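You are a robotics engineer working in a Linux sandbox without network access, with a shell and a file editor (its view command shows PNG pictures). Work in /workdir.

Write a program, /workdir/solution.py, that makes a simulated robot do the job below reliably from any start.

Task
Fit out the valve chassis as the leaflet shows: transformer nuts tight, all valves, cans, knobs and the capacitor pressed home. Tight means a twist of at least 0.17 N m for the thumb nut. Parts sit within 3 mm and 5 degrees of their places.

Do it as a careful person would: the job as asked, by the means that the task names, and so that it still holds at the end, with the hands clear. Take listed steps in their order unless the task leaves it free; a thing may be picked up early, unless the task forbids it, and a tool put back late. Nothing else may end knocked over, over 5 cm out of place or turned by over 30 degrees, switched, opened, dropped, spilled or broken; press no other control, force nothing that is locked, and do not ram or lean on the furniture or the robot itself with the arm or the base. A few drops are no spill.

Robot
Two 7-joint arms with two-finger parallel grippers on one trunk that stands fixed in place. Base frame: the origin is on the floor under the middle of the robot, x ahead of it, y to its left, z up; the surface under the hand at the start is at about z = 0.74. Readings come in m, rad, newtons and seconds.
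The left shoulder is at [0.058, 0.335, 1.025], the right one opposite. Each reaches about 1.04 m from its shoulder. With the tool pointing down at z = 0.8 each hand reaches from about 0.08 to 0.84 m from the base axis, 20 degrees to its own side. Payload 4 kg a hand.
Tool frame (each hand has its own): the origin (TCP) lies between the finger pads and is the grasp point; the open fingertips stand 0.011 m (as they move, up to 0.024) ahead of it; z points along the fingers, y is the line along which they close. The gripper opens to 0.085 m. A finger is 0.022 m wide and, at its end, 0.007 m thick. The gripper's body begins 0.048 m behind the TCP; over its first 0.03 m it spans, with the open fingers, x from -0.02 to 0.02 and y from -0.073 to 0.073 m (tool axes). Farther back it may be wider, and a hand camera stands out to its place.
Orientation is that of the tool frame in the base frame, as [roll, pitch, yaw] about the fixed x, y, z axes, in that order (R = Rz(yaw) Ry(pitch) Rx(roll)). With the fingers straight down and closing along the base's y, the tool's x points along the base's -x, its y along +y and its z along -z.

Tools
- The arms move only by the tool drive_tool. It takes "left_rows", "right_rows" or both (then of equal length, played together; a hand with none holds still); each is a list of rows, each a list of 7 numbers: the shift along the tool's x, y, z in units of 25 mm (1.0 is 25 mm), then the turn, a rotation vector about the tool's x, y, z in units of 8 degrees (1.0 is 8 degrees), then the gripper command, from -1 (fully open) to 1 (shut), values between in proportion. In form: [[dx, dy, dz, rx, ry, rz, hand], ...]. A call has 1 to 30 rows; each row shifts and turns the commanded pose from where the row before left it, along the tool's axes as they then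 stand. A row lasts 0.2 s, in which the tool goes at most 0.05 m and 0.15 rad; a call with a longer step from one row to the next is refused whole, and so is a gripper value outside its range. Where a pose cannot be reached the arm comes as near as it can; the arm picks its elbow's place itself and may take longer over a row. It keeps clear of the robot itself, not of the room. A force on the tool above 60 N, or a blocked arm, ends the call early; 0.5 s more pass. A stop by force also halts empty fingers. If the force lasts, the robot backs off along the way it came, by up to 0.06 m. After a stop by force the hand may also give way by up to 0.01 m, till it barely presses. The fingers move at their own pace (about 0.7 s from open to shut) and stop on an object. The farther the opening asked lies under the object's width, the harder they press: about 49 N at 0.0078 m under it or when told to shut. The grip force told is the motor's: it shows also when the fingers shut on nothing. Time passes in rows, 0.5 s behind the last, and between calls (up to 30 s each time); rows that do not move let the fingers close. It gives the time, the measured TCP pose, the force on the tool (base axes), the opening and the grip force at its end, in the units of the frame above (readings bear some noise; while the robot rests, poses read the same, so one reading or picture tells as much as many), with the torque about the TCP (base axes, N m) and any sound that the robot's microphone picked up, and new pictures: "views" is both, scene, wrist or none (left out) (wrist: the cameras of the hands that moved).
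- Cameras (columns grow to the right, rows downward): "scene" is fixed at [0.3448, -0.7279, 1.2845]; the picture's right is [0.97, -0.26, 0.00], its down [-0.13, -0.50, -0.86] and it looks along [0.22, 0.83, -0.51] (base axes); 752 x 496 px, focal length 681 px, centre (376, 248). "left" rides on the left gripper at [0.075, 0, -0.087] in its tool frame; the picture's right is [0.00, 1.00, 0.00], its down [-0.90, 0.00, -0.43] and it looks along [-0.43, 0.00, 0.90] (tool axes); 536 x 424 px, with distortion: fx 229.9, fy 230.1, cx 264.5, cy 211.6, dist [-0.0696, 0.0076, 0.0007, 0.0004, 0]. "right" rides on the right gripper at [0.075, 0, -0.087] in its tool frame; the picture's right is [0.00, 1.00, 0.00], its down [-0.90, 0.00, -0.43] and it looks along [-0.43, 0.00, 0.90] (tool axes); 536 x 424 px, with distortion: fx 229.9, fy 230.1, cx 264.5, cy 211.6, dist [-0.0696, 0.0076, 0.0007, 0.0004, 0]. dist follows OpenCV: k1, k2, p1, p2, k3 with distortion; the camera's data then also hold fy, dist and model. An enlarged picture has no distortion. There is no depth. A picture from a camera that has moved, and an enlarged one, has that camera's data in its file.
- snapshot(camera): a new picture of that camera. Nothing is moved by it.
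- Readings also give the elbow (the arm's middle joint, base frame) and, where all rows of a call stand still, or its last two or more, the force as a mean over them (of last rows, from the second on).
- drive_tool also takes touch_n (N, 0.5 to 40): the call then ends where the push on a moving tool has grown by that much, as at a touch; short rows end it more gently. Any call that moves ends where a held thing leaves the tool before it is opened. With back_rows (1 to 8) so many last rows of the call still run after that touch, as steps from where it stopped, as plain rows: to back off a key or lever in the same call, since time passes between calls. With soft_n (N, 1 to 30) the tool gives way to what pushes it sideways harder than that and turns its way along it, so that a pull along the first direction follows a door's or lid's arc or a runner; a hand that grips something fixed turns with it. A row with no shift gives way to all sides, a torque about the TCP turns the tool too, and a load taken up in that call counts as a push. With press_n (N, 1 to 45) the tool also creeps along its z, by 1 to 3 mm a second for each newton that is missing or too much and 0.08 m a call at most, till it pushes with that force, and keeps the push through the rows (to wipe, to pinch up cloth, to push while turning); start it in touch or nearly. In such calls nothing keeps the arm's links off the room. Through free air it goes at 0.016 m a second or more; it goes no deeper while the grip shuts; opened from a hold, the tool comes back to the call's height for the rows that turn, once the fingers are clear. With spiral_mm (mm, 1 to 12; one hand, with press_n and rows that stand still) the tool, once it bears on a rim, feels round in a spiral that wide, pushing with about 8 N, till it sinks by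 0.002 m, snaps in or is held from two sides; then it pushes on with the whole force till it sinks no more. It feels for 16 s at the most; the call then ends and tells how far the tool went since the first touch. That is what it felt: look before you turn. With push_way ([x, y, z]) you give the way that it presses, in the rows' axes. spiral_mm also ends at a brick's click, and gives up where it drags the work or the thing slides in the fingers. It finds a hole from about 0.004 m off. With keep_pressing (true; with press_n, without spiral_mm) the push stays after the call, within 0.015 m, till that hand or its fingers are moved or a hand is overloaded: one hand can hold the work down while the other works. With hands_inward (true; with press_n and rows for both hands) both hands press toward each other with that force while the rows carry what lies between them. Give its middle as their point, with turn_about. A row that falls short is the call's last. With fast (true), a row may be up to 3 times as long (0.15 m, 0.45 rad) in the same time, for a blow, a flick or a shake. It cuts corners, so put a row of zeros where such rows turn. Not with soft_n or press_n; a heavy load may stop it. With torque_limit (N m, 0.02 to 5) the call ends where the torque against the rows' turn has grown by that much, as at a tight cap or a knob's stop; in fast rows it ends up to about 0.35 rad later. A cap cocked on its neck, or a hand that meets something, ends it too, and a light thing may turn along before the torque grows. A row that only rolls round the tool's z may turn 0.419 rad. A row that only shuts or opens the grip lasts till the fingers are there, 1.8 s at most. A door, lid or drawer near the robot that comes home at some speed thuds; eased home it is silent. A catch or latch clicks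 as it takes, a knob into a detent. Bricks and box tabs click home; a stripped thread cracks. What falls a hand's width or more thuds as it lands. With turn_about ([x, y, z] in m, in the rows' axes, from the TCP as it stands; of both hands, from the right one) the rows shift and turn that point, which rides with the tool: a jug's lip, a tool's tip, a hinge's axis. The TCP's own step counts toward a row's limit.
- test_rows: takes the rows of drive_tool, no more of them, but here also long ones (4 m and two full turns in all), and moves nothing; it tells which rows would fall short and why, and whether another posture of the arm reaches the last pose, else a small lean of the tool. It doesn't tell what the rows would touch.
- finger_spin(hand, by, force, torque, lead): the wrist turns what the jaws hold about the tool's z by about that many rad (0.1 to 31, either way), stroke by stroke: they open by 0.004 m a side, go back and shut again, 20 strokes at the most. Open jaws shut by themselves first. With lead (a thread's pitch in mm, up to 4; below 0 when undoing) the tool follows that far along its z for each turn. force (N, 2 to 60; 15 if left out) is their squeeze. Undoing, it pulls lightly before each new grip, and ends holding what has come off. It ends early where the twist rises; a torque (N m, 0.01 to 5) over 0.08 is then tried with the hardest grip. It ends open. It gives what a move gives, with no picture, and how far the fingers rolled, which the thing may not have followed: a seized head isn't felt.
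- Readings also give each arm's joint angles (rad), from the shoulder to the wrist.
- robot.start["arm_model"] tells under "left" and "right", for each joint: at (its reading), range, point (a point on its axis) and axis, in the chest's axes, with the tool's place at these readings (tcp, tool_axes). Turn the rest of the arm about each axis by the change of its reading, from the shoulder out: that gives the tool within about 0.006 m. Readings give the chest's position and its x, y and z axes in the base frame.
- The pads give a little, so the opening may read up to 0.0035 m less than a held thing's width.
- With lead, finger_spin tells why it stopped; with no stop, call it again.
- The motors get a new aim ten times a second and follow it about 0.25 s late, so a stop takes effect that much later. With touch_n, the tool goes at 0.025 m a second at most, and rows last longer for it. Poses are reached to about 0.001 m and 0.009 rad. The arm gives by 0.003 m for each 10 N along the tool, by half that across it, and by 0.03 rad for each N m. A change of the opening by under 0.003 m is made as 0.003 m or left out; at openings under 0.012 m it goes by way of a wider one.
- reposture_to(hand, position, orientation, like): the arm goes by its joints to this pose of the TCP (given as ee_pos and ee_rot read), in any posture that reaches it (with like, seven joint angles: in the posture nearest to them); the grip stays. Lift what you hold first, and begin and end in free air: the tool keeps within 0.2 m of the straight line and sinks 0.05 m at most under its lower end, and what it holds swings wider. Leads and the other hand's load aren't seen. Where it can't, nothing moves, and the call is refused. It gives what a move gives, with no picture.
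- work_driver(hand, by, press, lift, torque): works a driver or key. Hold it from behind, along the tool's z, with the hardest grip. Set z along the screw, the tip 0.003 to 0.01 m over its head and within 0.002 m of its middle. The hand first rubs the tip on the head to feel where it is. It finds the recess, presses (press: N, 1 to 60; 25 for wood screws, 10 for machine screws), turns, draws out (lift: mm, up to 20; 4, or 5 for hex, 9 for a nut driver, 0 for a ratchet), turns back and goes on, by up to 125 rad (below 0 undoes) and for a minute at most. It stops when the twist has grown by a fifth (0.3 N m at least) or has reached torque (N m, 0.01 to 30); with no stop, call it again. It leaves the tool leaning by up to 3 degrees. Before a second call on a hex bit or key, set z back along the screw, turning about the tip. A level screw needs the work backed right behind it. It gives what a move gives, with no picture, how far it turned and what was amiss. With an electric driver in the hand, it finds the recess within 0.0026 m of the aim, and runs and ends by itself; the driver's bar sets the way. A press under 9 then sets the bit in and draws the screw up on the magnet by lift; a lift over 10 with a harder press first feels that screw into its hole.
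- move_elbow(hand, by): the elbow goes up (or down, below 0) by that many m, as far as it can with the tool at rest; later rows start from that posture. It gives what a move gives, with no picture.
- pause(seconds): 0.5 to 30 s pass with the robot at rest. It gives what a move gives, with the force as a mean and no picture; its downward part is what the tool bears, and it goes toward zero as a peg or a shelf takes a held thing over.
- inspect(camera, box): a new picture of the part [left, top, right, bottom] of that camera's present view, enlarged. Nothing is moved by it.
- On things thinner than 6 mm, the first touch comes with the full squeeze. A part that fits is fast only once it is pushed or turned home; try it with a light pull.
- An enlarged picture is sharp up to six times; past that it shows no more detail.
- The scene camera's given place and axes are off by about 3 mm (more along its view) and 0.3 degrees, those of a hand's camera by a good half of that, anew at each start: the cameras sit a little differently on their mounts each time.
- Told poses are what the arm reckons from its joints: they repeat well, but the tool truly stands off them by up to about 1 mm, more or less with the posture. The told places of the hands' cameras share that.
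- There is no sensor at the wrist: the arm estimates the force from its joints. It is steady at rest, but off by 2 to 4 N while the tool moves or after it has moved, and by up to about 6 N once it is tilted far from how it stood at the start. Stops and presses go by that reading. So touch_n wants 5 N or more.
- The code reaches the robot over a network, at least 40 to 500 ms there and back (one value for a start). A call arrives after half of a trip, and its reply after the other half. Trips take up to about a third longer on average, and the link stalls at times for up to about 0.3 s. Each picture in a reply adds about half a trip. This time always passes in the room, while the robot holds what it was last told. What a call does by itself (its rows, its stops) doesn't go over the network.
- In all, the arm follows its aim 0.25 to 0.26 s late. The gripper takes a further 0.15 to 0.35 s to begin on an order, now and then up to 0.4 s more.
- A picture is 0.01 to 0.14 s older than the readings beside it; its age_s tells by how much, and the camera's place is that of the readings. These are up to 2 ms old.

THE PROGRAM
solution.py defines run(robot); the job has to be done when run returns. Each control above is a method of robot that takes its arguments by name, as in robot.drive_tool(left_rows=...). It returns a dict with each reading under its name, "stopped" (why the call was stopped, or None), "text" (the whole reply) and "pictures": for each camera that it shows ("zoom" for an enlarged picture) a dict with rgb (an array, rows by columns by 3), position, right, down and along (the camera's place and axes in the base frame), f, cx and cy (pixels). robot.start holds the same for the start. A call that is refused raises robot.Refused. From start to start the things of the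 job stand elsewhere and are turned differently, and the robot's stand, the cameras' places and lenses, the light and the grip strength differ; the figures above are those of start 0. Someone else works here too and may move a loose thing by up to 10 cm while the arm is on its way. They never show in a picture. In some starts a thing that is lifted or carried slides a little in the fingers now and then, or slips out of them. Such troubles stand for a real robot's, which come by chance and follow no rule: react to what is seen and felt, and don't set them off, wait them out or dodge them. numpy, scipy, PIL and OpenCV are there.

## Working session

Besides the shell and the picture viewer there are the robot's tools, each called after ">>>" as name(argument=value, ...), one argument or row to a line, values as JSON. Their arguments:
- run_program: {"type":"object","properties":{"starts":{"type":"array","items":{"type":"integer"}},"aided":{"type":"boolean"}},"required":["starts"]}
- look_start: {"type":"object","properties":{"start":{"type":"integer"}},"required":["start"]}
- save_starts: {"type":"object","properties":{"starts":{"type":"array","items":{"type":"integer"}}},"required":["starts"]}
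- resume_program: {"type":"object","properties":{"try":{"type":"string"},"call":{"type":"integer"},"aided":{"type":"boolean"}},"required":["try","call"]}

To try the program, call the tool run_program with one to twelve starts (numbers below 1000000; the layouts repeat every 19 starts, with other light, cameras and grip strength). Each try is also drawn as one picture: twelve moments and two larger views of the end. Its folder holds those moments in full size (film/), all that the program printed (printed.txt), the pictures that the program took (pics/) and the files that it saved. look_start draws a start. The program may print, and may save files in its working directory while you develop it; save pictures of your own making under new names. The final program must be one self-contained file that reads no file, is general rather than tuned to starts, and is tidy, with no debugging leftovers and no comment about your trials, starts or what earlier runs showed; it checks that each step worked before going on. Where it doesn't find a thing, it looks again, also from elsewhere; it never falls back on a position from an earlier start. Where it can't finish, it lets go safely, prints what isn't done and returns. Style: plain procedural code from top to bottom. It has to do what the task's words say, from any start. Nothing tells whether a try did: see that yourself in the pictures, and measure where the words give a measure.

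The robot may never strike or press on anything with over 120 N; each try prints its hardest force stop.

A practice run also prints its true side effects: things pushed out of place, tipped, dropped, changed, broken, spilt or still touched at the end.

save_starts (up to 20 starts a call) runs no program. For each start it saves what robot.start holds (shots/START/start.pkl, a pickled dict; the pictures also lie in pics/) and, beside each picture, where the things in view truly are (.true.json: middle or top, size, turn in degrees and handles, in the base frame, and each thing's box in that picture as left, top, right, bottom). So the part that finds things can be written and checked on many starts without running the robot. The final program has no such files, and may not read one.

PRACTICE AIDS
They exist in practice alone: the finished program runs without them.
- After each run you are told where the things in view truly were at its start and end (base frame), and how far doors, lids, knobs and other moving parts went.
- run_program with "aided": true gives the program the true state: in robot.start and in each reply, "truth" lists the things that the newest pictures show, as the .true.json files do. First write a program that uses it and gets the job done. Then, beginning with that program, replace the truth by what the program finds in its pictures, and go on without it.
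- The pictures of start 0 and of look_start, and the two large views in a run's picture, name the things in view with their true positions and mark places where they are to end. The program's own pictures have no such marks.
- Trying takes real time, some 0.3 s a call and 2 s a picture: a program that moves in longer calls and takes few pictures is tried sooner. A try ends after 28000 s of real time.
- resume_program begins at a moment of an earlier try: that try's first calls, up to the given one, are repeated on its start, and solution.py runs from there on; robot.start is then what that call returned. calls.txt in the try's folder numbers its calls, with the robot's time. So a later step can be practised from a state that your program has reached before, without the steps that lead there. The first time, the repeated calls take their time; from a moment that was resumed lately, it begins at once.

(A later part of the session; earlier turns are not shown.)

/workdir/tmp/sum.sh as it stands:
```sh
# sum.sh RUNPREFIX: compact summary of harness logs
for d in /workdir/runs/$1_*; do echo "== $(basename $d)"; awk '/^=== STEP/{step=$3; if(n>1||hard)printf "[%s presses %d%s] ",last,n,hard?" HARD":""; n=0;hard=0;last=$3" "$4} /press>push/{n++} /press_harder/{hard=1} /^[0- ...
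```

```bash
cd /workdir; ./build.sh src/90_run.py exp/dev.py; cat exp/cfg.json; bash tmp/mockrun.sh 95 | tail -n 2 | cut -c1-200
```

```text
{"all":{}}
!!! TROUBLE the coil can does not find its socket
END real 165
```

>>> run_program(
  starts=[95,96,116,100,102,104,105,106],
)

```text
start 95: the program ran to its end; ended at 1537 s after 606 calls; force stops 1, the hardest at 60 N; side effects: none; picture: runs/023_start95/film.png
truly, at the start (base frame, m): valve chassis middle [0.501, 0.113, 0.785], turned -25.0 degrees; mains transformer middle [0.465, 0.385, 0.758], turned 105.0 degrees; small valve middle [0.691, -0.149, 0.749], turned -67.0 degrees; small valve middle [0.557, -0.062, 0.749], turned -121.0 degrees; small valve middle [0.492, -0.157, 0.749], turned 144.0 degrees; tall valve middle [0.636, -0.053, 0.751], turned 53.0 degrees; tall valve middle [0.769, 0.176, 0.751], turned -60.0 degrees; tall valve middle [0.749, -0.289, 0.751], turned 79.0 degrees; large valve middle [0.707, -0.202, 0.755], turned -34.0 degrees; copper coil can middle [0.594, 0.305, 0.753], turned -7.0 degrees; copper coil can middle [0.527, 0.346, 0.753], turned -176.0 degrees; smoothing capacitor middle [0.688, 0.335, 0.755], turned 72.0 degrees; screening can middle [0.755, -0.054, 0.753], turned 115.0 degrees; screening can middle [0.824, -0.148, 0.753], turned -110.0 degrees; screening can middle [0.724, 0.049, 0.753], turned 45.0 degrees; control knob middle [0.821, 0.428, 0.749], turned -37.0 degrees
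truly, at the end (base frame, m): valve chassis middle [0.5, 0.114, 0.785], turned -25.0 degrees; mains transformer middle [0.413, 0.182, 0.804], turned 156.0 degrees; small valve middle [0.608, 0.061, 0.813], turned -138.0 degrees; small valve middle [0.536, 0.095, 0.813], turned 132.0 degrees; small valve middle [0.463, 0.128, 0.813], turned 162.0 degrees; tall valve middle [0.631, 0.11, 0.824], turned -104.0 degrees; tall valve middle [0.586, 0.131, 0.824], turned -104.0 degrees; tall valve middle [0.54, 0.152, 0.824], turned -91.0 degrees; large valve middle [0.487, 0.177, 0.832], turned 177.0 degrees; copper coil can middle [0.499, 0.112, 0.816], turned 96.0 degrees; copper coil can middle [0.572, 0.078, 0.816], turned -156.0 degrees; smoothing capacitor middle [0.379, 0.11, 0.82], turned 91.0 degrees; screening can middle [0.536, 0.095, 0.816], turned 125.0 degrees; screening can middle [0.608, 0.061, 0.816], turned -148.0 degrees; screening can middle [0.463, 0.129, 0.816], turned 128.0 degrees; control knob middle [0.567, 0.02, 0.799], turned -13.0 degrees
Setback: the capacitor does not snap in.
Setback: the large valve slipped out of the fingers.

start 96: the program ran to its end; ended at 1281 s after 426 calls; force stops 0; side effects: none; picture: runs/023_start96/film.png
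truly, at the start (base frame, m): valve chassis middle [0.495, 0.169, 0.785], turned 6.0 degrees; mains transformer middle [0.744, 0.549, 0.758], turned 105.0 degrees; small valve middle [0.618, -0.305, 0.749], turned 53.0 degrees; small valve middle [0.781, -0.007, 0.749], turned -94.0 degrees; small valve middle [0.785, -0.235, 0.749], turned 27.0 degrees; tall valve middle [0.535, -0.308, 0.751], turned -122.0 degrees; tall valve middle [0.704, -0.236, 0.751], turned -101.0 degrees; tall valve middle [0.487, -0.031, 0.751], turned -112.0 degrees; large valve middle [0.4, -0.117, 0.755], turned -84.0 degrees; copper coil can middle [0.478, 0.433, 0.753], turned 34.0 degrees; copper coil can middle [0.724, 0.232, 0.753], turned -10.0 degrees; smoothing capacitor middle [0.689, 0.425, 0.755], turned -84.0 degrees; screening can middle [0.723, -0.341, 0.753], turned -126.0 degrees; screening can middle [0.492, -0.131, 0.753], turned 143.0 degrees; screening can middle [0.724, -0.157, 0.753], turned -143.0 degrees; control knob middle [0.5, 0.346, 0.749], turned -28.0 degrees
truly, at the end (base frame, m): valve chassis middle [0.495, 0.169, 0.785], turned 6.0 degrees; mains transformer middle [0.385, 0.184, 0.804], turned -174.0 degrees; small valve middle [0.455, 0.162, 0.813], turned -123.0 degrees; small valve middle [0.534, 0.171, 0.813], turned -91.0 degrees; small valve middle [0.614, 0.18, 0.813], turned -95.0 degrees; tall valve middle [0.607, 0.234, 0.824], turned -89.0 degrees; tall valve middle [0.508, 0.223, 0.824], turned -77.0 degrees; tall valve middle [0.558, 0.228, 0.824], turned -77.0 degrees; large valve middle [0.451, 0.216, 0.832], turned 164.0 degrees; copper coil can middle [0.574, 0.175, 0.816], turned 122.0 degrees; copper coil can middle [0.495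, 0.167, 0.816], turned 135.0 degrees; smoothing capacitor middle [0.393, 0.103, 0.82], turned 142.0 degrees; screening can middle [0.535, 0.171, 0.816], turned -143.0 degrees; screening can middle [0.455, 0.162, 0.816], turned 141.0 degrees; screening can middle [0.614, 0.18, 0.816], turned -128.0 degrees; control knob middle [0.6, 0.123, 0.799], turned -51.0 degrees
Setback: the transformer is no longer where it was.

start 116: the program ran to its end; ended at 1338 s after 474 calls; force stops 0; side effects: none; picture: runs/023_start116/film.png
truly, at the start (base frame, m): valve chassis middle [0.59, 0.1, 0.785], turned -90.0 degrees; mains transformer middle [0.681, 0.383, 0.758], turned -94.0 degrees; small valve middle [0.414, -0.037, 0.749], turned 122.0 degrees; small valve middle [0.717, 0.057, 0.749], turned 85.0 degrees; small valve middle [0.721, -0.113, 0.749], turned 119.0 degrees; tall valve middle [0.719, -0.041, 0.751], turned 75.0 degrees; tall valve middle [0.64, -0.393, 0.751], turned -79.0 degrees; tall valve middle [0.746, -0.206, 0.751], turned 93.0 degrees; large valve middle [0.404, 0.023, 0.755], turned 138.0 degrees; copper coil can middle [0.656, 0.458, 0.753], turned -173.0 degrees; copper coil can middle [0.458, 0.171, 0.753], turned 87.0 degrees; smoothing capacitor middle [0.734, 0.177, 0.755], turned 32.0 degrees; screening can middle [0.4, -0.341, 0.753], turned -150.0 degrees; screening can middle [0.825, -0.268, 0.753], turned 0.0 degrees; screening can middle [0.81, -0.137, 0.753], turned -41.0 degrees; control knob middle [0.547, 0.592, 0.749], turned -58.0 degrees
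truly, at the end (base frame, m): valve chassis middle [0.59, 0.1, 0.785], turned -90.0 degrees; mains transformer middle [0.616, 0.208, 0.804], turned -90.0 degrees; small valve middle [0.588, 0.14, 0.813], turned -83.0 degrees; small valve middle [0.588, -0.02, 0.813], turned 130.0 degrees; small valve middle [0.588, 0.06, 0.813], turned -97.0 degrees; tall valve middle [0.642, -0.02, 0.824], turned -101.0 degrees; tall valve middle [0.641, 0.08, 0.824], turned -113.0 degrees; tall valve middle [0.642, 0.03, 0.824], turned -113.0 degrees; large valve middle [0.642, 0.138, 0.832], turned -83.0 degrees; copper coil can middle [0.588, 0.02, 0.816], turned 149.0 degrees; copper coil can middle [0.588, 0.1, 0.816], turned -23.0 degrees; smoothing capacitor middle [0.535, 0.207, 0.821], turned 139.0 degrees; screening can middle [0.588, 0.06, 0.816], turned -132.0 degrees; screening can middle [0.588, 0.14, 0.816], turned -105.0 degrees; screening can middle [0.588, -0.02, 0.816], turned -116.0 degrees; control knob middle [0.533, 0.08, 0.799], turned -78.0 degrees
Setback: something is in the way of the fingers.
Setback: the coil can slipped out of the fingers.

start 100: the program ran to its end; ended at 1151 s after 390 calls; force stops 0; side effects: none; picture: runs/023_start100/film.png
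truly, at the start (base frame, m): valve chassis middle [0.499, 0.186, 0.785], turned 80.0 degrees; mains transformer middle [0.722, 0.63, 0.758], turned -38.0 degrees; small valve middle [0.57, -0.307, 0.749], turned 157.0 degrees; small valve middle [0.67, 0.072, 0.749], turned 130.0 degrees; small valve middle [0.652, 0.012, 0.749], turned 66.0 degrees; tall valve middle [0.492, -0.013, 0.751], turned -88.0 degrees; tall valve middle [0.726, 0.161, 0.751], turned 36.0 degrees; tall valve middle [0.831, -0.216, 0.751], turned 46.0 degrees; large valve middle [0.83, -0.292, 0.755], turned -40.0 degrees; copper coil can middle [0.645, 0.129, 0.753], turned 31.0 degrees; copper coil can middle [0.68, 0.461, 0.753], turned -177.0 degrees; smoothing capacitor middle [0.665, 0.539, 0.755], turned -23.0 degrees; screening can middle [0.353, -0.038, 0.753], turned -18.0 degrees; screening can middle [0.655, -0.369, 0.753], turned 81.0 degrees; screening can middle [0.767, -0.038, 0.753], turned 63.0 degrees; control knob middle [0.651, 0.222, 0.749], turned -141.0 degrees
truly, at the end (base frame, m): valve chassis middle [0.499, 0.186, 0.785], turned 80.0 degrees; mains transformer middle [0.453, 0.085, 0.804], turned 79.0 degrees; small valve middle [0.493, 0.146, 0.813], turned 131.0 degrees; small valve middle [0.508, 0.225, 0.813], turned -79.0 degrees; tall valve middle [0.451, 0.215, 0.824], turned -123.0 degrees; tall valve middle [0.469, 0.313, 0.824], turned 176.0 degrees; tall valve middle [0.46, 0.264, 0.824], turned -78.0 degrees; large valve middle [0.441, 0.158, 0.832], turned -153.0 degrees; copper coil can middle [0.501, 0.186, 0.816], turned 153.0 degrees; copper coil can middle [0.515, 0.264, 0.816], turned 141.0 degrees; smoothing capacitor middle [0.532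, 0.07, 0.82], turned 125.0 degrees; screening can middle [0.508, 0.225, 0.816], turned -100.0 degrees; screening can middle [0.494, 0.146, 0.816], turned -115.0 degrees; screening can middle [0.523, 0.304, 0.816], turned -104.0 degrees; control knob middle [0.559, 0.195, 0.799], turned -141.0 degrees; control knob middle [0.573, 0.274, 0.799], turned 68.0 degrees

start 102: the program ran to its end; ended at 1350 s after 473 calls; force stops 0; side effects: none; picture: runs/023_start102/film.png
truly, at the start (base frame, m): valve chassis middle [0.514, 0.19, 0.785], turned -3.0 degrees; mains transformer middle [0.745, 0.612, 0.758], turned -2.0 degrees; small valve middle [0.555, 0.061, 0.749], turned 50.0 degrees; small valve middle [0.486, -0.133, 0.749], turned 118.0 degrees; small valve middle [0.699, -0.213, 0.749], turned -18.0 degrees; tall valve middle [0.739, -0.041, 0.751], turned 79.0 degrees; tall valve middle [0.551, -0.32, 0.751], turned -23.0 degrees; tall valve middle [0.501, -0.066, 0.751], turned 60.0 degrees; large valve middle [0.853, -0.223, 0.755], turned -138.0 degrees; copper coil can middle [0.483, 0.349, 0.753], turned -15.0 degrees; copper coil can middle [0.707, 0.238, 0.753], turned -106.0 degrees; smoothing capacitor middle [0.673, 0.524, 0.755], turned -35.0 degrees; screening can middle [0.616, 0.039, 0.753], turned 71.0 degrees; screening can middle [0.825, -0.126, 0.753], turned 41.0 degrees; screening can middle [0.618, -0.346, 0.753], turned -49.0 degrees; control knob middle [0.737, 0.35, 0.749], turned -79.0 degrees
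truly, at the end (base frame, m): valve chassis middle [0.514, 0.19, 0.785], turned -3.0 degrees; mains transformer middle [0.408, 0.222, 0.804], turned -3.0 degrees; small valve middle [0.474, 0.19, 0.813], turned -130.0 degrees; small valve middle [0.554, 0.186, 0.813], turned -86.0 degrees; small valve middle [0.634, 0.182, 0.813], turned -116.0 degrees; tall valve middle [0.636, 0.236, 0.824], turned -56.0 degrees; tall valve middle [0.537, 0.241, 0.824], turned -86.0 degrees; tall valve middle [0.587, 0.239, 0.824], turned -85.0 degrees; large valve middle [0.478, 0.244, 0.832], turned -96.0 degrees; copper coil can middle [0.514, 0.188, 0.816], turned 125.0 degrees; copper coil can middle [0.594, 0.184, 0.816], turned -89.0 degrees; smoothing capacitor middle [0.404, 0.141, 0.82], turned 152.0 degrees; screening can middle [0.554, 0.186, 0.816], turned -153.0 degrees; screening can middle [0.634, 0.182, 0.816], turned -138.0 degrees; screening can middle [0.474, 0.19, 0.816], turned -151.0 degrees; control knob middle [0.612, 0.128, 0.799], turned -71.0 degrees
Setback: the capacitor is no longer where it was.

start 104: the program ran to its end; ended at 1541 s after 779 calls; force stops 0; side effects: none; picture: runs/023_start104/film.png
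truly, at the start (base frame, m): valve chassis middle [0.558, 0.105, 0.785], turned -99.0 degrees; mains transformer middle [0.759, 0.478, 0.758], turned -23.0 degrees; small valve middle [0.719, -0.045, 0.749], turned 99.0 degrees; small valve middle [0.77, -0.335, 0.749], turned 61.0 degrees; small valve middle [0.499, -0.239, 0.749], turned -87.0 degrees; tall valve middle [0.838, -0.3, 0.751], turned 7.0 degrees; tall valve middle [0.733, 0.067, 0.751], turned -18.0 degrees; tall valve middle [0.753, -0.142, 0.751], turned -79.0 degrees; large valve middle [0.494, -0.295, 0.755], turned 88.0 degrees; copper coil can middle [0.728, 0.231, 0.753], turned 75.0 degrees; copper coil can middle [0.491, 0.442, 0.753], turned 16.0 degrees; smoothing capacitor middle [0.668, 0.369, 0.755], turned -65.0 degrees; screening can middle [0.689, -0.105, 0.753], turned 64.0 degrees; screening can middle [0.786, -0.198, 0.753], turned 167.0 degrees; screening can middle [0.785, -0.275, 0.753], turned -10.0 degrees; control knob middle [0.585, 0.558, 0.749], turned 104.0 degrees
truly, at the end (base frame, m): valve chassis middle [0.558, 0.105, 0.785], turned -99.0 degrees; mains transformer middle [0.601, 0.208, 0.804], turned 81.0 degrees; small valve middle [0.719, -0.045, 0.749], turned 99.0 degrees; small valve middle [0.77, -0.335, 0.749], turned 61.0 degrees; small valve middle [0.499, -0.239, 0.749], turned -87.0 degrees; tall valve middle [0.838, -0.3, 0.751], turned 7.0 degrees; tall valve middle [0.733, 0.067, 0.751], turned -18.0 degrees; tall valve middle [0.753, -0.142, 0.751], turned -79.0 degrees; large valve middle [0.494, -0.295, 0.755], turned 88.0 degrees; copper coil can middle [0.728, 0.231, 0.753], turned 75.0 degrees; copper coil can middle [0.491, 0.442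, 0.753], turned 16.0 degrees; smoothing capacitor middle [0.668, 0.369, 0.755], turned -65.0 degrees; screening can middle [0.689, -0.105, 0.753], turned 64.0 degrees; screening can middle [0.786, -0.198, 0.753], turned 167.0 degrees; screening can middle [0.785, -0.275, 0.753], turned -10.0 degrees; control knob middle [0.585, 0.558, 0.749], turned 104.0 degrees
Setback: the nut did not run down its stud.
Setback: there is no room for the fingers round the nut.
Setback: there is no room for the fingers round the nut.
Setback: the nut slipped out of the fingers.
Setback: there is no room for the fingers round the nut.
Setback: the nut had to be drawn into the open.
Setback: no grasp brings the nut to its place.
Setback: no grasp brings the nut to its place.
Setback: no grasp brings the nut to its place.
Setback: no grasp brings the nut to its place.
Setback: no grasp brings the nut to its place.
Setback: no grasp brings the nut to its place.
Setback: no grasp brings the nut to its place.
Not done: nut.
Not done: capacitor.
Not done: large valve.
Not done: tall valve.
Not done: tall valve.
Not done: tall valve.
Not done: small valve.
Not done: small valve.
Not done: small valve.
Not done: screening can.
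Not done: screening can.
Not done: screening can.
Not done: coil can.
Not done: coil can.
Not done: knob.
Not done: knob.

start 105: the program ran to its end; ended at 1301 s after 477 calls; force stops 0; side effects: none; picture: runs/023_start105/film.png
truly, at the start (base frame, m): valve chassis middle [0.467, 0.119, 0.785], turned 49.0 degrees; mains transformer middle [0.67, 0.511, 0.758], turned 90.0 degrees; small valve middle [0.706, -0.346, 0.749], turned 91.0 degrees; small valve middle [0.709, -0.003, 0.749], turned 63.0 degrees; small valve middle [0.758, -0.303, 0.749], turned 65.0 degrees; tall valve middle [0.748, -0.185, 0.751], turned -133.0 degrees; tall valve middle [0.487, -0.267, 0.751], turned -146.0 degrees; tall valve middle [0.633, -0.373, 0.751], turned -163.0 degrees; large valve middle [0.842, -0.218, 0.755], turned 134.0 degrees; copper coil can middle [0.862, 0.419, 0.753], turned -27.0 degrees; copper coil can middle [0.689, 0.306, 0.753], turned 123.0 degrees; smoothing capacitor middle [0.478, 0.542, 0.755], turned 42.0 degrees; screening can middle [0.731, 0.153, 0.753], turned -75.0 degrees; screening can middle [0.471, -0.102, 0.753], turned 93.0 degrees; screening can middle [0.704, -0.249, 0.769], turned -97.0 degrees; control knob middle [0.716, 0.413, 0.749], turned -75.0 degrees
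truly, at the end (base frame, m): valve chassis middle [0.467, 0.119, 0.785], turned 49.0 degrees; mains transformer middle [0.378, 0.054, 0.804], turned 50.0 degrees; small valve middle [0.442, 0.088, 0.813], turned -94.0 degrees; small valve middle [0.547, 0.209, 0.813], turned -66.0 degrees; small valve middle [0.494, 0.148, 0.813], turned -94.0 degrees; tall valve middle [0.473, 0.206, 0.824], turned -64.0 degrees; tall valve middle [0.505, 0.244, 0.824], turned -63.0 degrees; tall valve middle [0.44, 0.168, 0.824], turned -63.0 degrees; large valve middle [0.403, 0.124, 0.832], turned -93.0 degrees; copper coil can middle [0.521, 0.179, 0.816], turned 98.0 degrees; copper coil can middle [0.468, 0.118, 0.816], turned 125.0 degrees; smoothing capacitor middle [0.437, 0.002, 0.82], turned 124.0 degrees; screening can middle [0.547, 0.209, 0.816], turned 169.0 degrees; screening can middle [0.494, 0.148, 0.816], turned -106.0 degrees; screening can middle [0.442, 0.088, 0.816], turned -12.0 degrees; control knob middle [0.523, 0.097, 0.799], turned -110.0 degrees
Setback: it found no way there; nothing moved.

start 106: the program ran to its end; ended at 1196 s after 412 calls; force stops 0; side effects: none; picture: runs/023_start106/film.png
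truly, at the start (base frame, m): valve chassis middle [0.528, 0.115, 0.785], turned -65.0 degrees; mains transformer middle [0.756, 0.463, 0.758], turned 178.0 degrees; small valve middle [0.688, -0.177, 0.749], turned 79.0 degrees; small valve middle [0.753, -0.198, 0.749], turned -91.0 degrees; small valve middle [0.482, -0.288, 0.749], turned 132.0 degrees; tall valve middle [0.744, -0.28, 0.751], turned 74.0 degrees; tall valve middle [0.738, -0.114, 0.751], turned 176.0 degrees; tall valve middle [0.729, -0.327, 0.751], turned 133.0 degrees; large valve middle [0.506, -0.384, 0.755], turned 120.0 degrees; copper coil can middle [0.795, 0.365, 0.753], turned -121.0 degrees; copper coil can middle [0.674, 0.521, 0.753], turned 72.0 degrees; smoothing capacitor middle [0.516, 0.571, 0.755], turned 88.0 degrees; screening can middle [0.828, -0.164, 0.753], turned -132.0 degrees; screening can middle [0.73, 0.029, 0.753], turned 168.0 degrees; screening can middle [0.741, -0.38, 0.753], turned 135.0 degrees; control knob middle [0.715, 0.143, 0.749], turned -50.0 degrees
truly, at the end (base frame, m): valve chassis middle [0.528, 0.115, 0.785], turned -65.0 degrees; mains transformer middle [0.506, 0.224, 0.804], turned -64.0 degrees; small valve middle [0.509, 0.15, 0.813], turned -71.0 degrees; small valve middle [0.543, 0.078, 0.813], turned -73.0 degrees; small valve middle [0.577, 0.006, 0.813], turned -87.0 degrees; tall valve middle [0.583, 0.119, 0.824], turned -132.0 degrees; tall valve middle [0.626, 0.029, 0.824], turned -115.0 degrees; tall valve middle [0.604, 0.074, 0.824], turned -88.0 degrees; large valve middle [0.557, 0.172, 0.832], turned -87.0 degrees; copper coil can middle [0.561, 0.041, 0.816], turned -172.0 degrees; copper coil can middle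 [0.526, 0.114, 0.816], turned 56.0 degrees; smoothing capacitor middle [0.433, 0.188, 0.82], turned 153.0 degrees; screening can middle [0.544, 0.078, 0.816], turned -95.0 degrees; screening can middle [0.578, 0.005, 0.816], turned 130.0 degrees; screening can middle [0.509, 0.15, 0.816], turned -109.0 degrees; control knob middle [0.52, 0.0, 0.799], turned -45.0 degrees
Setback: the transformer is no longer where it was.
```

```bash
cd /workdir
bash tmp/sum.sh 023 | cut -c1-150 | grep -v "no grasp brings"; L=runs/023_start104/log.txt; awk '/STEP 1 /,/TROUBLE/' $L | grep -v sweep | sed 's/STOP.*{/STOP {/' | cut -c1-235 | tail -n 42
```

```text
== 023_start100
  END real 3758 sim 1151.0
== 023_start102
  step 3 capacitor call 90 t 526.0: !!! TROUBLE the capacitor is no longer where it was
[3 capacitor presses 2] [11 screening presses 3 HARD] [12 screening presses 3 HARD] [15 coil presses 7 HARD] 
  END real 4482 sim 1349.4
== 023_start104
  step 1 nut call 64 t 138.8: !!! TROUBLE the nut did not run down its stud
  step 1 nut call 93 t 190.3: !!! TROUBLE there is no room for the fingers round the nut
  step 1 nut call 122 t 245.4: !!! TROUBLE there is no room for the fingers round the nut
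  step 1 nut call 157 t 310.0: !!! TROUBLE the nut slipped out of the fingers
  step 1 nut call 185 t 363.4: !!! TROUBLE there is no room for the fingers round the nut
  step 2 nut call 237 t 623.9: !!! TROUBLE the nut had to be drawn into the open
  END real 4561 sim 1540.5
== 023_start105
[3 capacitor presses 9 HARD] 
  END real 4228 sim 1301.3
== 023_start106
  step 0 transformer call 36 t 89.8: !!! TROUBLE the transformer is no longer where it was
  END real 3949 sim 1195.7
== 023_start116
  step 6 tall call 156 t 665.3: !!! TROUBLE something is in the way of the fingers
  step 14 coil call 374 t 1131.1: !!! TROUBLE the coil can slipped out of the fingers
  END real 4327 sim 1337.5
== 023_start95
  step 3 capacitor call 186 t 688.2: !!! TROUBLE the capacitor does not snap in
[3 capacitor presses 20 HARD] [3 capacitor presses 13 HARD] 
  step 4 large call 292 t 865.3: !!! TROUBLE the large valve slipped out of the fingers
[15 coil presses 2] 
  END real 5019 sim 1536.5
== 023_start96
  step 0 transformer call 36 t 96.0: !!! TROUBLE the transformer is no longer where it was
[11 screening presses 2] 
  END real 4191 sim 1280.7
155 307.4 pick>close_on>set_grip drive 1  L [0.5489 0.2265 0.811 ] F[3.0, -2.5, 1.2] w0.0248 g51.8  
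  picked left cost 9.5 way 6.0 aside False hold nut [0.     0.     0.0191] ax[ 0.  0. -1.] fit -1.00 recv None
156 309.2 lift drive 6 {'touch_n': 9} L [0.548  0.2265 0.8359] F[-0.2, -0.1, -1.7] w0.0248 g0.2  
157 310.0 approach>travel drive 2  L [0.5481 0.2272 0.8551] F[1.2, 3.5, -0.1] w0.0 g41.4 STOP {'stopped in row 1 (left hand)': 'the held thing left the tool; the commanded pose is now the measured one'}
!!! TROUBLE the nut slipped out of the fingers
=== STEP 1 nut call 184 real 1122
185 363.4 pick>travel drive 7  L [0.5484 0.227  0.8744] F[0.2, 0.4, -0.1] w0.0395 g0.0 R [ 0.4417 -0.4595  0.98  ] F[-0.9, 0.5, 0.8] w0.0605 g0.2  
  before nut [0.5482 0.2262 0.7915] ax[0. 0. 1.] fit 0.65
186 pick>look_closely>look PIC left
  after  nut [0.5483 0.2273 0.7915] ax[0. 0. 1.] fit 0.65
!!! TROUBLE there is no room for the fingers round the nut
=== STEP 1 nut call 213 real 1279
214 411.8 pick>travel drive 9  L [0.3865 0.2192 0.8296] F[-0.5, 0.6, 1.1] w0.0395 g0.0 R [ 0.4401 -0.46    0.9798] F[-2.9, 1.1, -0.5] w0.0605 g0.1  
  before nut [0.3869 0.2187 0.7465] ax[0. 0. 1.] fit 0.85
215 pick>look_closely>look PIC left
  after  nut [0.3859 0.2196 0.7465] ax[0. 0. 1.] fit 0.85
216 413.2 pick drive 1  L [0.3864 0.2196 0.8037] F[-0.5, 1.4, 0.9] w0.0395 g0.0  
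217 415.1 pick>feel_toward drive 7 {'touch_n': 10} L [0.3858 0.2199 0.768 ] F[1.7, 1.3, 0.1] w0.0395 g0.1  
218 416.5 pick>close_on>set_grip drive 1  L [0.3856 0.2198 0.768 ] F[1.2, 0.0, -1.6] w0.0248 g51.7  
  picked left cost 3.0 way 1.0 aside False hold nut [0.     0.     0.0225] ax[ 0.  0. -1.] fit -1.00 recv None
219 418.3 lift drive 6 {'touch_n': 9} L [0.3859 0.2193 0.7936] F[-0.8, -0.6, -1.7] w0.0248 g51.4  
220 421.1 approach>travel drive 7  L [0.5732 0.2136 0.8746] F[-0.3, 0.2, 0.0] w0.0248 g52.3  
221 approach>look PIC left
222 422.0 approach drive 1  L [0.5738 0.2137 0.8755] F[0.4, 0.8, 1.1] w0.0248 g51.9  
  home [0.5741 0.2133 0.848 ] chassis [0.558  0.1065 0.74  ] -98.77
223 422.8 set_nut_on>drop_over_stud>lower drive 1  L [0.574  0.2137 0.8706] F[0.5, -0.6, -0.3] w0.0248 g51.7  
224 424.4 set_nut_on>drop_over_stud>lower drive 7 {'touch_n': 6} L [0.5741 0.2132 0.8589] F[0.9, 0.2, -0.6] w0.0245 g51.7 STOP {'stopped in row 5 (left hand)': "the force on the tool changed by as much as was asked; the commanded pose 
225 431.6 set_nut_on>drop_over_stud>push drive 3 {'press_n': 10, 'spiral_mm': 3} L [0.5737 0.213  0.8537] F[-0.1, 0.2, 0.8] w0.0241 g51.8 STOP {'the left tool went since the first touch': [-0.0002, -0.0001, -0.0037], 'stopped in row 3 
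226 432.8 set_nut_on>let_go>set_grip drive 1  L [0.5737 0.213  0.8536] F[-0.1, 0.3, 0.3] w0.0329 g0.1  
227 433.8 set_nut_on>withdraw drive 2  L [0.5735 0.213  0.8573] F[0.2, 0.3, -1.0] w0.0329 g0.0  
228 434.6 set_nut_on>tighten>feel_toward drive 1 {'touch_n': 10} L [0.5751 0.2128 0.8545] F[0.1, 0.7, -1.0] w0.0329 g0.1  
229 497.8 set_nut_on>tighten finge 0 {'by': 20, 'force': 15, 'torque': 0.25, 'lead': 0.8} L [0.5749 0.2122 0.8506] F[-0.3, 0.9, -0.2] w0.036 g0.0  {'fingers rolled': 16.057, 'strokes': 6}
230 569.4 set_nut_on>tighten finge 0 {'by': 20, 'force': 15, 'torque': 0.25, 'lead': 0.8} L [0.5746 0.2126 0.8477] F[-0.6, 0.7, -1.2] w0.0353 g0.0  {'fingers rolled': 15.708, 'strokes': 6}
231 570.2 set_nut_on>tighten drive 1  L [0.5742 0.2128 0.8509] F[-1.3, -1.0, 0.6] w0.0353 g0.0  
232 610.2 set_nut_on>tighten finge 0 {'by': 20, 'force': 15, 'torque': 0.25, 'lead': 0.8} L [0.5739 0.2127 0.8498] F[0.9, 2.0, -0.7] w0.0353 g0.1 STOP {'fingers rolled': 5.847, 'strokes': 4}
233 611.6 withdraw drive 3  L [0.5742 0.2119 0.8755] F[-0.5, 0.5, -0.6] w0.0353 g0.1  
=== STEP 2 nut call 233 real 2053
234 616.5 choose_pick>nudge>travel drive 18  L [0.5499 0.2277 0.8826] F[-0.1, 0.5, -0.2] w0.0 g40.1  
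235 619.8 choose_pick>nudge drive 14 {'touch_n': 6} L [0.5492 0.2277 0.8242] F[0.0, -0.4, 3.3] w0.0 g41.5 STOP {'stopped in row 14 (left hand)': "the force on the tool changed by as much as was asked; the commanded pose now lies on the
236 622.4 choose_pick>nudge drive 10 {'soft_n': 12} L [0.5513 0.2616 0.8245] F[1.6, -1.7, 4.6] w0.0 g39.9  
237 623.9 choose_pick>nudge>withdraw drive 4  L [0.55   0.2628 0.8715] F[1.3, -1.0, 0.8] w0.0 g40.4  
!!! TROUBLE the nut had to be drawn into the open
```

```bash
cd /workdir; L=runs/023_start104/log.txt; f(){ grep -v "sweep\|^   [a-mo-z]" | sed 's/STOP {.*: .\(.\{60\}\).*/STOP \1/; s/ drive / /; s/set_nut_on>//' | cut -c1-200; }; awk '/STEP 0/,/^66 /' $L | f | sed -n '8,44p'; echo ......; awk '/^237 /,/^30[0-9] /' $L | f | head -40
```

```text
40 92.2 pick>close_on>set_grip 1  L [0.7574 0.4762 0.7693] F[-0.4, 1.6, -0.6] w0.0522 g51.6  
  picked left cost 1.7 way 1.6 aside False hold transformer [0.    0.    0.012] ax[-0.26  0.   -0.97] fit -1.00 recv None
41 94.0 lift 6 {'touch_n': 20} L [0.7579 0.4763 0.794 ] F[-0.9, 0.7, -7.8] w0.0522 g51.2  
42 98.0 approach>travel 16  L [0.6034 0.2094 0.8761] F[-1.4, 1.8, -7.4] w0.0522 g51.3  
43 approach>look PIC left
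44 99.0 approach 1  L [0.6037 0.2091 0.8761] F[1.1, 0.8, -6.0] w0.0522 g51.2  
  home [0.604  0.2084 0.8143] chassis [0.5582 0.1062 0.74  ] -98.85
45 99.7 seat_transformer>drop_over_stud>lower 1  L [0.6044 0.2087 0.8719] F[1.0, -1.9, -5.5] w0.0522 g51.2  
46 103.1 seat_transformer>drop_over_stud>lower 14 {'touch_n': 12} L [0.6044 0.2086 0.8152] F[2.7, 1.0, -4.1] w0.0522 g51.3 STOP ommanded pose now lies on the row's line, as far along as the tool got {
47 104.3 seat_transformer>let_go>set_grip 1  L [0.6045 0.2086 0.8154] F[-0.1, 3.0, 0.4] w0.0623 g0.1  
48 105.7 withdraw 4  L [0.6038 0.2087 0.8765] F[0.7, 1.6, -2.2] w0.0623 g0.0  
=== STEP 1 nut call 48 real 351
49 108.1 pick>travel 7  L [0.6734 0.4769 0.8297] F[0.9, -1.6, -0.4] w0.0395 g0.0  
  before nut [0.673  0.4777 0.7465] ax[0. 0. 1.] fit 0.87
50 pick>look_closely>look PIC left
  after  nut [0.6714 0.4782 0.7465] ax[0. 0. 1.] fit 0.87
51 109.2 pick 1  L [0.6736 0.4782 0.8025] F[0.0, 1.8, 1.1] w0.0395 g0.1  
52 111.5 pick>feel_toward 8 {'touch_n': 10} L [0.6696 0.4778 0.7635] F[0.6, 0.4, 0.7] w0.0395 g0.0  
53 112.8 pick>close_on>set_grip 1  L [0.6699 0.4778 0.7648] F[1.7, -1.0, 1.4] w0.0245 g51.2  
  picked left cost 0.6 way 0.0 aside False hold nut [0.     0.     0.0191] ax[ 0.  0. -1.] fit -1.00 recv None
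54 114.6 lift 6 {'touch_n': 9} L [0.6697 0.4778 0.7893] F[2.2, 0.5, 0.3] w0.0245 g51.5  
55 117.0 approach>travel 8  L [0.5725 0.2136 0.8718] F[-0.5, -1.7, 1.2] w0.0245 g51.9  
56 approach>look PIC left
57 118.0 approach 1  L [0.573  0.2131 0.8715] F[0.4, 1.7, -2.0] w0.0245 g52.3  
  home [0.5727 0.2132 0.8448] chassis [0.5575 0.1062 0.74  ] -98.81
58 118.7 drop_over_stud>lower 1  L [0.5729 0.213  0.8675] F[0.2, 1.0, -0.2] w0.0245 g51.4  
59 120.3 drop_over_stud>lower 7 {'touch_n': 6} L [0.5722 0.2132 0.8535] F[-2.1, 1.4, -0.2] w0.0245 g51.5 STOP ommanded pose now lies on the row's line, as far along as the tool got {'stopped in row 5 
60 121.5 let_go>set_grip 1  L [0.573  0.213  0.8534] F[-3.2, -0.9, -1.6] w0.0329 g0.1  
61 122.4 withdraw 2  L [0.5737 0.2129 0.8568] F[0.4, 0.0, -0.2] w0.0329 g0.0  
62 123.2 tighten>feel_toward 1 {'touch_n': 10} L [0.5728 0.2129 0.8544] F[-0.7, -0.4, 1.1] w0.0329 g0.1  
63 137.4 tighten finge 0 {'by': 20, 'force': 15, 'torque': 0.25, 'lead': 0.8} L [0.5733 0.2128 0.8551] F[1.1, -1.5, -0.8] w0.0 g41.3 STOP the grip shut on nothing {'fingers rolled': 0.035, 'strokes': 
64 138.8 tighten>let_go>set_grip 1  L [0.5734 0.2127 0.855 ] F[1.6, 0.6, -0.1] w0.0339 g0.0  
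!!! TROUBLE the nut did not run down its stud
65 139.7 withdraw 2  L [0.5738 0.2126 0.8719] F[1.8, -1.8, 0.4] w0.0339 g0.1  
......
237 623.9 choose_pick>nudge>withdraw 4  L [0.55   0.2628 0.8715] F[1.3, -1.0, 0.8] w0.0 g40.4  
!!! TROUBLE the nut had to be drawn into the open
chassis [0.5586 0.1064 0.74  ] -98.71697730721462 mount {'left': array([ 0.0015,  0.0039,  0.0018,  0.0004, -0.0002,  0.0015]), 'right': array([ 0.0002,  0.0018, -0.0008,  0.0047, -0.0058, -0.0001])} 
   nut [0.6282 0.2949 0.7528] ax[-1.    0.08  0.  ] fit 0.70
=== STEP 2 nut call 264 real 2172
265 677.2 pick>travel 7  L [0.6296 0.3124 0.8333] F[1.5, -0.6, 1.6] w0.0395 g0.0 R [ 0.439  -0.4612  0.9804] F[-1.2, -0.7, -0.5] w0.0605 g0.1  
  before nut [0.6282 0.2949 0.7528] ax[-1.    0.08  0.  ] fit 0.70
266 pick>look_closely>look PIC left
  after  nut [0.629  0.2955 0.7528] ax[-0.94  0.34  0.  ] fit 0.70
267 679.2 pick 3  L [0.633  0.3055 0.8051] F[-1.0, 0.1, 0.2] w0.0395 g0.1  
268 681.2 pick>feel_toward 7 {'touch_n': 10} L [0.6301 0.2988 0.7703] F[0.2, 1.9, 2.0] w0.0395 g0.0  
269 682.5 pick>close_on>set_grip 1  L [0.6302 0.2988 0.7708] F[0.9, 2.0, 2.8] w0.0262 g51.8  
  picked left cost 14.5 way 1.5 aside True hold nut [ 0.     -0.      0.0184] ax[-1.  0. -0.] fit -1.00 recv None
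270 684.3 lift 6 {'touch_n': 9} L [0.6303 0.2983 0.7966] F[1.3, 0.5, -2.3] w0.0262 g52.5  
271 687.3 put_aside>travel 7  L [0.6719 0.4836 0.8011] F[0.3, -0.6, -0.5] w0.0262 g51.8  
272 689.7 put_aside 9 {'touch_n': 7} L [0.6721 0.4835 0.771 ] F[-0.3, 0.4, 2.2] w0.0262 g52.3 STOP ommanded pose now lies on the row's line, as far along as the tool got {'stopped in row 9 (left hand)
273 690.8 put_aside>let_go>set_grip 1  L [0.6721 0.4836 0.7709] F[0.1, 0.4, 1.8] w0.0409 g0.0  
274 692.2 put_aside>withdraw 4  L [0.6717 0.4835 0.8211] F[-0.1, -1.0, 0.7] w0.0409 g0.0  
275 694.0 pick>travel 2  L [0.67   0.4797 0.8308] F[-0.6, 1.3, 0.4] w0.0409 g0.0  
  before nut [0.67   0.48   0.7528] ax[-0.94  0.34  0.  ] fit -1.00
276 pick>look_closely>look PIC left
  after  nut [0.6693 0.48   0.7528] ax[-1.    0.04  0.  ] fit -1.00
277 696.1 pick>travel 3  L [0.6693 0.4797 0.8302] F[2.4, 0.3, -1.4] w0.0409 g0.1  
  before nut [0.6693 0.48   0.7528] ax[-1.    0.04  0.  ] fit -1.00
278 pick>look_closely>look PIC left
  after  nut [0.6697 0.48   0.7528] ax[-1.    0.06  0.  ] fit -1.00
279 697.9 pick 1  L [0.6696 0.4802 0.8001] F[0.8, -0.4, -0.6] w0.0409 g0.1  
280 699.9 pick>feel_toward 7 {'touch_n': 10} L [0.6697 0.4802 0.7648] F[0.0, 0.0, 1.1] w0.0409 g0.0  
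281 701.2 pick>close_on>set_grip 1  L [0.6704 0.4804 0.7657] F[0.6, 0.5, 1.0] w0.0227 g51.5  
  picked left cost 12.1 way 0.0 aside True hold nut [0.     0.     0.0128] ax[-1.  0. -0.] fit -1.00 recv None
282 703.0 lift 6 {'touch_n': 9} L [0.6701 0.4801 0.7911] F[-0.9, 1.8, -1.7] w0.0227 g51.9  
283 704.2 put_aside>travel 1  L [0.6709 0.4796 0.7954] F[-0.1, 0.7, -1.5] w0.0227 g51.6  
284 706.5 put_aside 9 {'touch_n': 7} L [0.6709 0.4801 0.7656] F[0.4, 1.1, 0.1] w0.0227 g51.4 STOP ommanded pose now lies on the row's line, as far along as the tool got {'stopped in row 9 (left hand)'
285 707.7 put_aside>let_go>set_grip 1  L [0.671  0.4801 0.7656] F[0.8, 0.9, -0.5] w0.0367 g0.0  
286 709.0 put_aside>withdraw 4  L [0.671  0.4799 0.8161] F[0.8, 0.9, 0.3] w0.0367 g0.1  
287 710.9 pick>travel 1  L [0.6703 0.4799 0.8303] F[-0.6, 0.1, -2.1] w0.0395 g0.1  
  before nut [0.67   0.48   0.7528] ax[-1.    0.06  0.  ] fit -1.00
288 pick>look_closely>look PIC left
  after  nut [0.6705 0.4804 0.7528] ax[-1.  0.  0.] fit -1.00
289 712.5 pick 1  L [0.6701 0.4802 0.7994] F[0.5, -0.5, 1.3] w0.0395 g0.1  
```

```bash
cd /workdir; grep "^63 " runs/023_start104/log.txt | cut -c150-; python3 - <<'E'
import glob,re
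import numpy as np
rows=[]
for f in sorted(glob.glob('/workdir/runs/02[0-3]*/log.txt'))+sorted(glob.glob('/workdir/runs/017*/log.txt')):
    L=open(f).read().split('\n')
    for i,l in enumerate(L):
        if 'set_nut_on>drop_over_stud>lower' in l and 'touch_n' in l:
            home=float([x for x in L[i-3:i] if x.startswith('  home')][0].split('[')[1].split(']')[0].split()[2]) if any(x.startswith('  home') for x in L[i-3:i]) else home
            z=lambda s:(float(re.search(r'[LR] \[(.*?)\]',s)[1].split()[2])-home)*1000
            s=f"{f.split('/')[-2][4:]} {z(l):.1f}"
            if 'spiral' in L[i+1]:
                t=float(L[i+1].split()[1])-float(l.split()[1]);s+=f"->{z(L[i+1]):.1f} ({t:.0f}s)"
                rows.append(L[i+1].split("'stopped in row")[-1][:200])
            print(s[5:],end='; ')
print();import collections;print(collections.Counter(rows))
E
grep -h "spiral" runs/023_start104/log.txt | head -1 | cut -c140-; sed -n '60,66p' runs/023_start104/calls.txt | cut -c1-250
```

```text
the grip shut on nothing {'fingers rolled': 0.035, 'strokes': 1}
60 9.6->5.2 (7s); 60 6.1; 61 5.9; 61 10.5->5.7 (9s); 63 5.5; 63 5.9; 73 10.1->5.6 (7s); 73 5.9; 103 5.8; 103 8.8; 109 10.6->5.7 (8s); 109 5.9; 110 8.6; 110 5.4; 112 5.9; 112 6.0; 100 6.0; 100 9.6->6.4 (8s); 102 5.8; 102 5.9; 104 8.7; 104 10.9->5.7 (7s); 105 5.8; 105 10.9->5.5 (7s); 106 6.3; 106 9.3->4.0 (18s); 116 5.6; 116 5.9; 95 5.4; 95 9.6->5.2 (8s); 96 5.5; 96 5.5; 
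Counter({" 3 (left hand)': 'it sank and bears again, or is held from two sides; the commanded pose is now the measured one'}": 8, "107 408.6 set_nut_on>drop_over_stud>push drive 3 {'press_n': 10, 'spiral_mm': 3} L [0.5265 0.2346 0.8485] F[1.3, 2.4, 9.5] w0.0228 g62.5  {'the left tool went since the first touch': [-0.0003, 0.0001,": 1})
TOP  or is held from two sides; the commanded pose is now the measured one {'the left tool went since the first touch': [-0.0002, -0.0001, -0.0037], 'stopped in row 3 (left hand)': 'it sank and bears again, or is held from two sides; the commanded pose is now the measured one'}
60 121.5 s drive_tool
61 122.4 s drive_tool
62 123.2 s drive_tool
63 137.4 s finger_spin
64 138.8 s drive_tool
65 139.7 s drive_tool
66 142.2 s drive_tool
```

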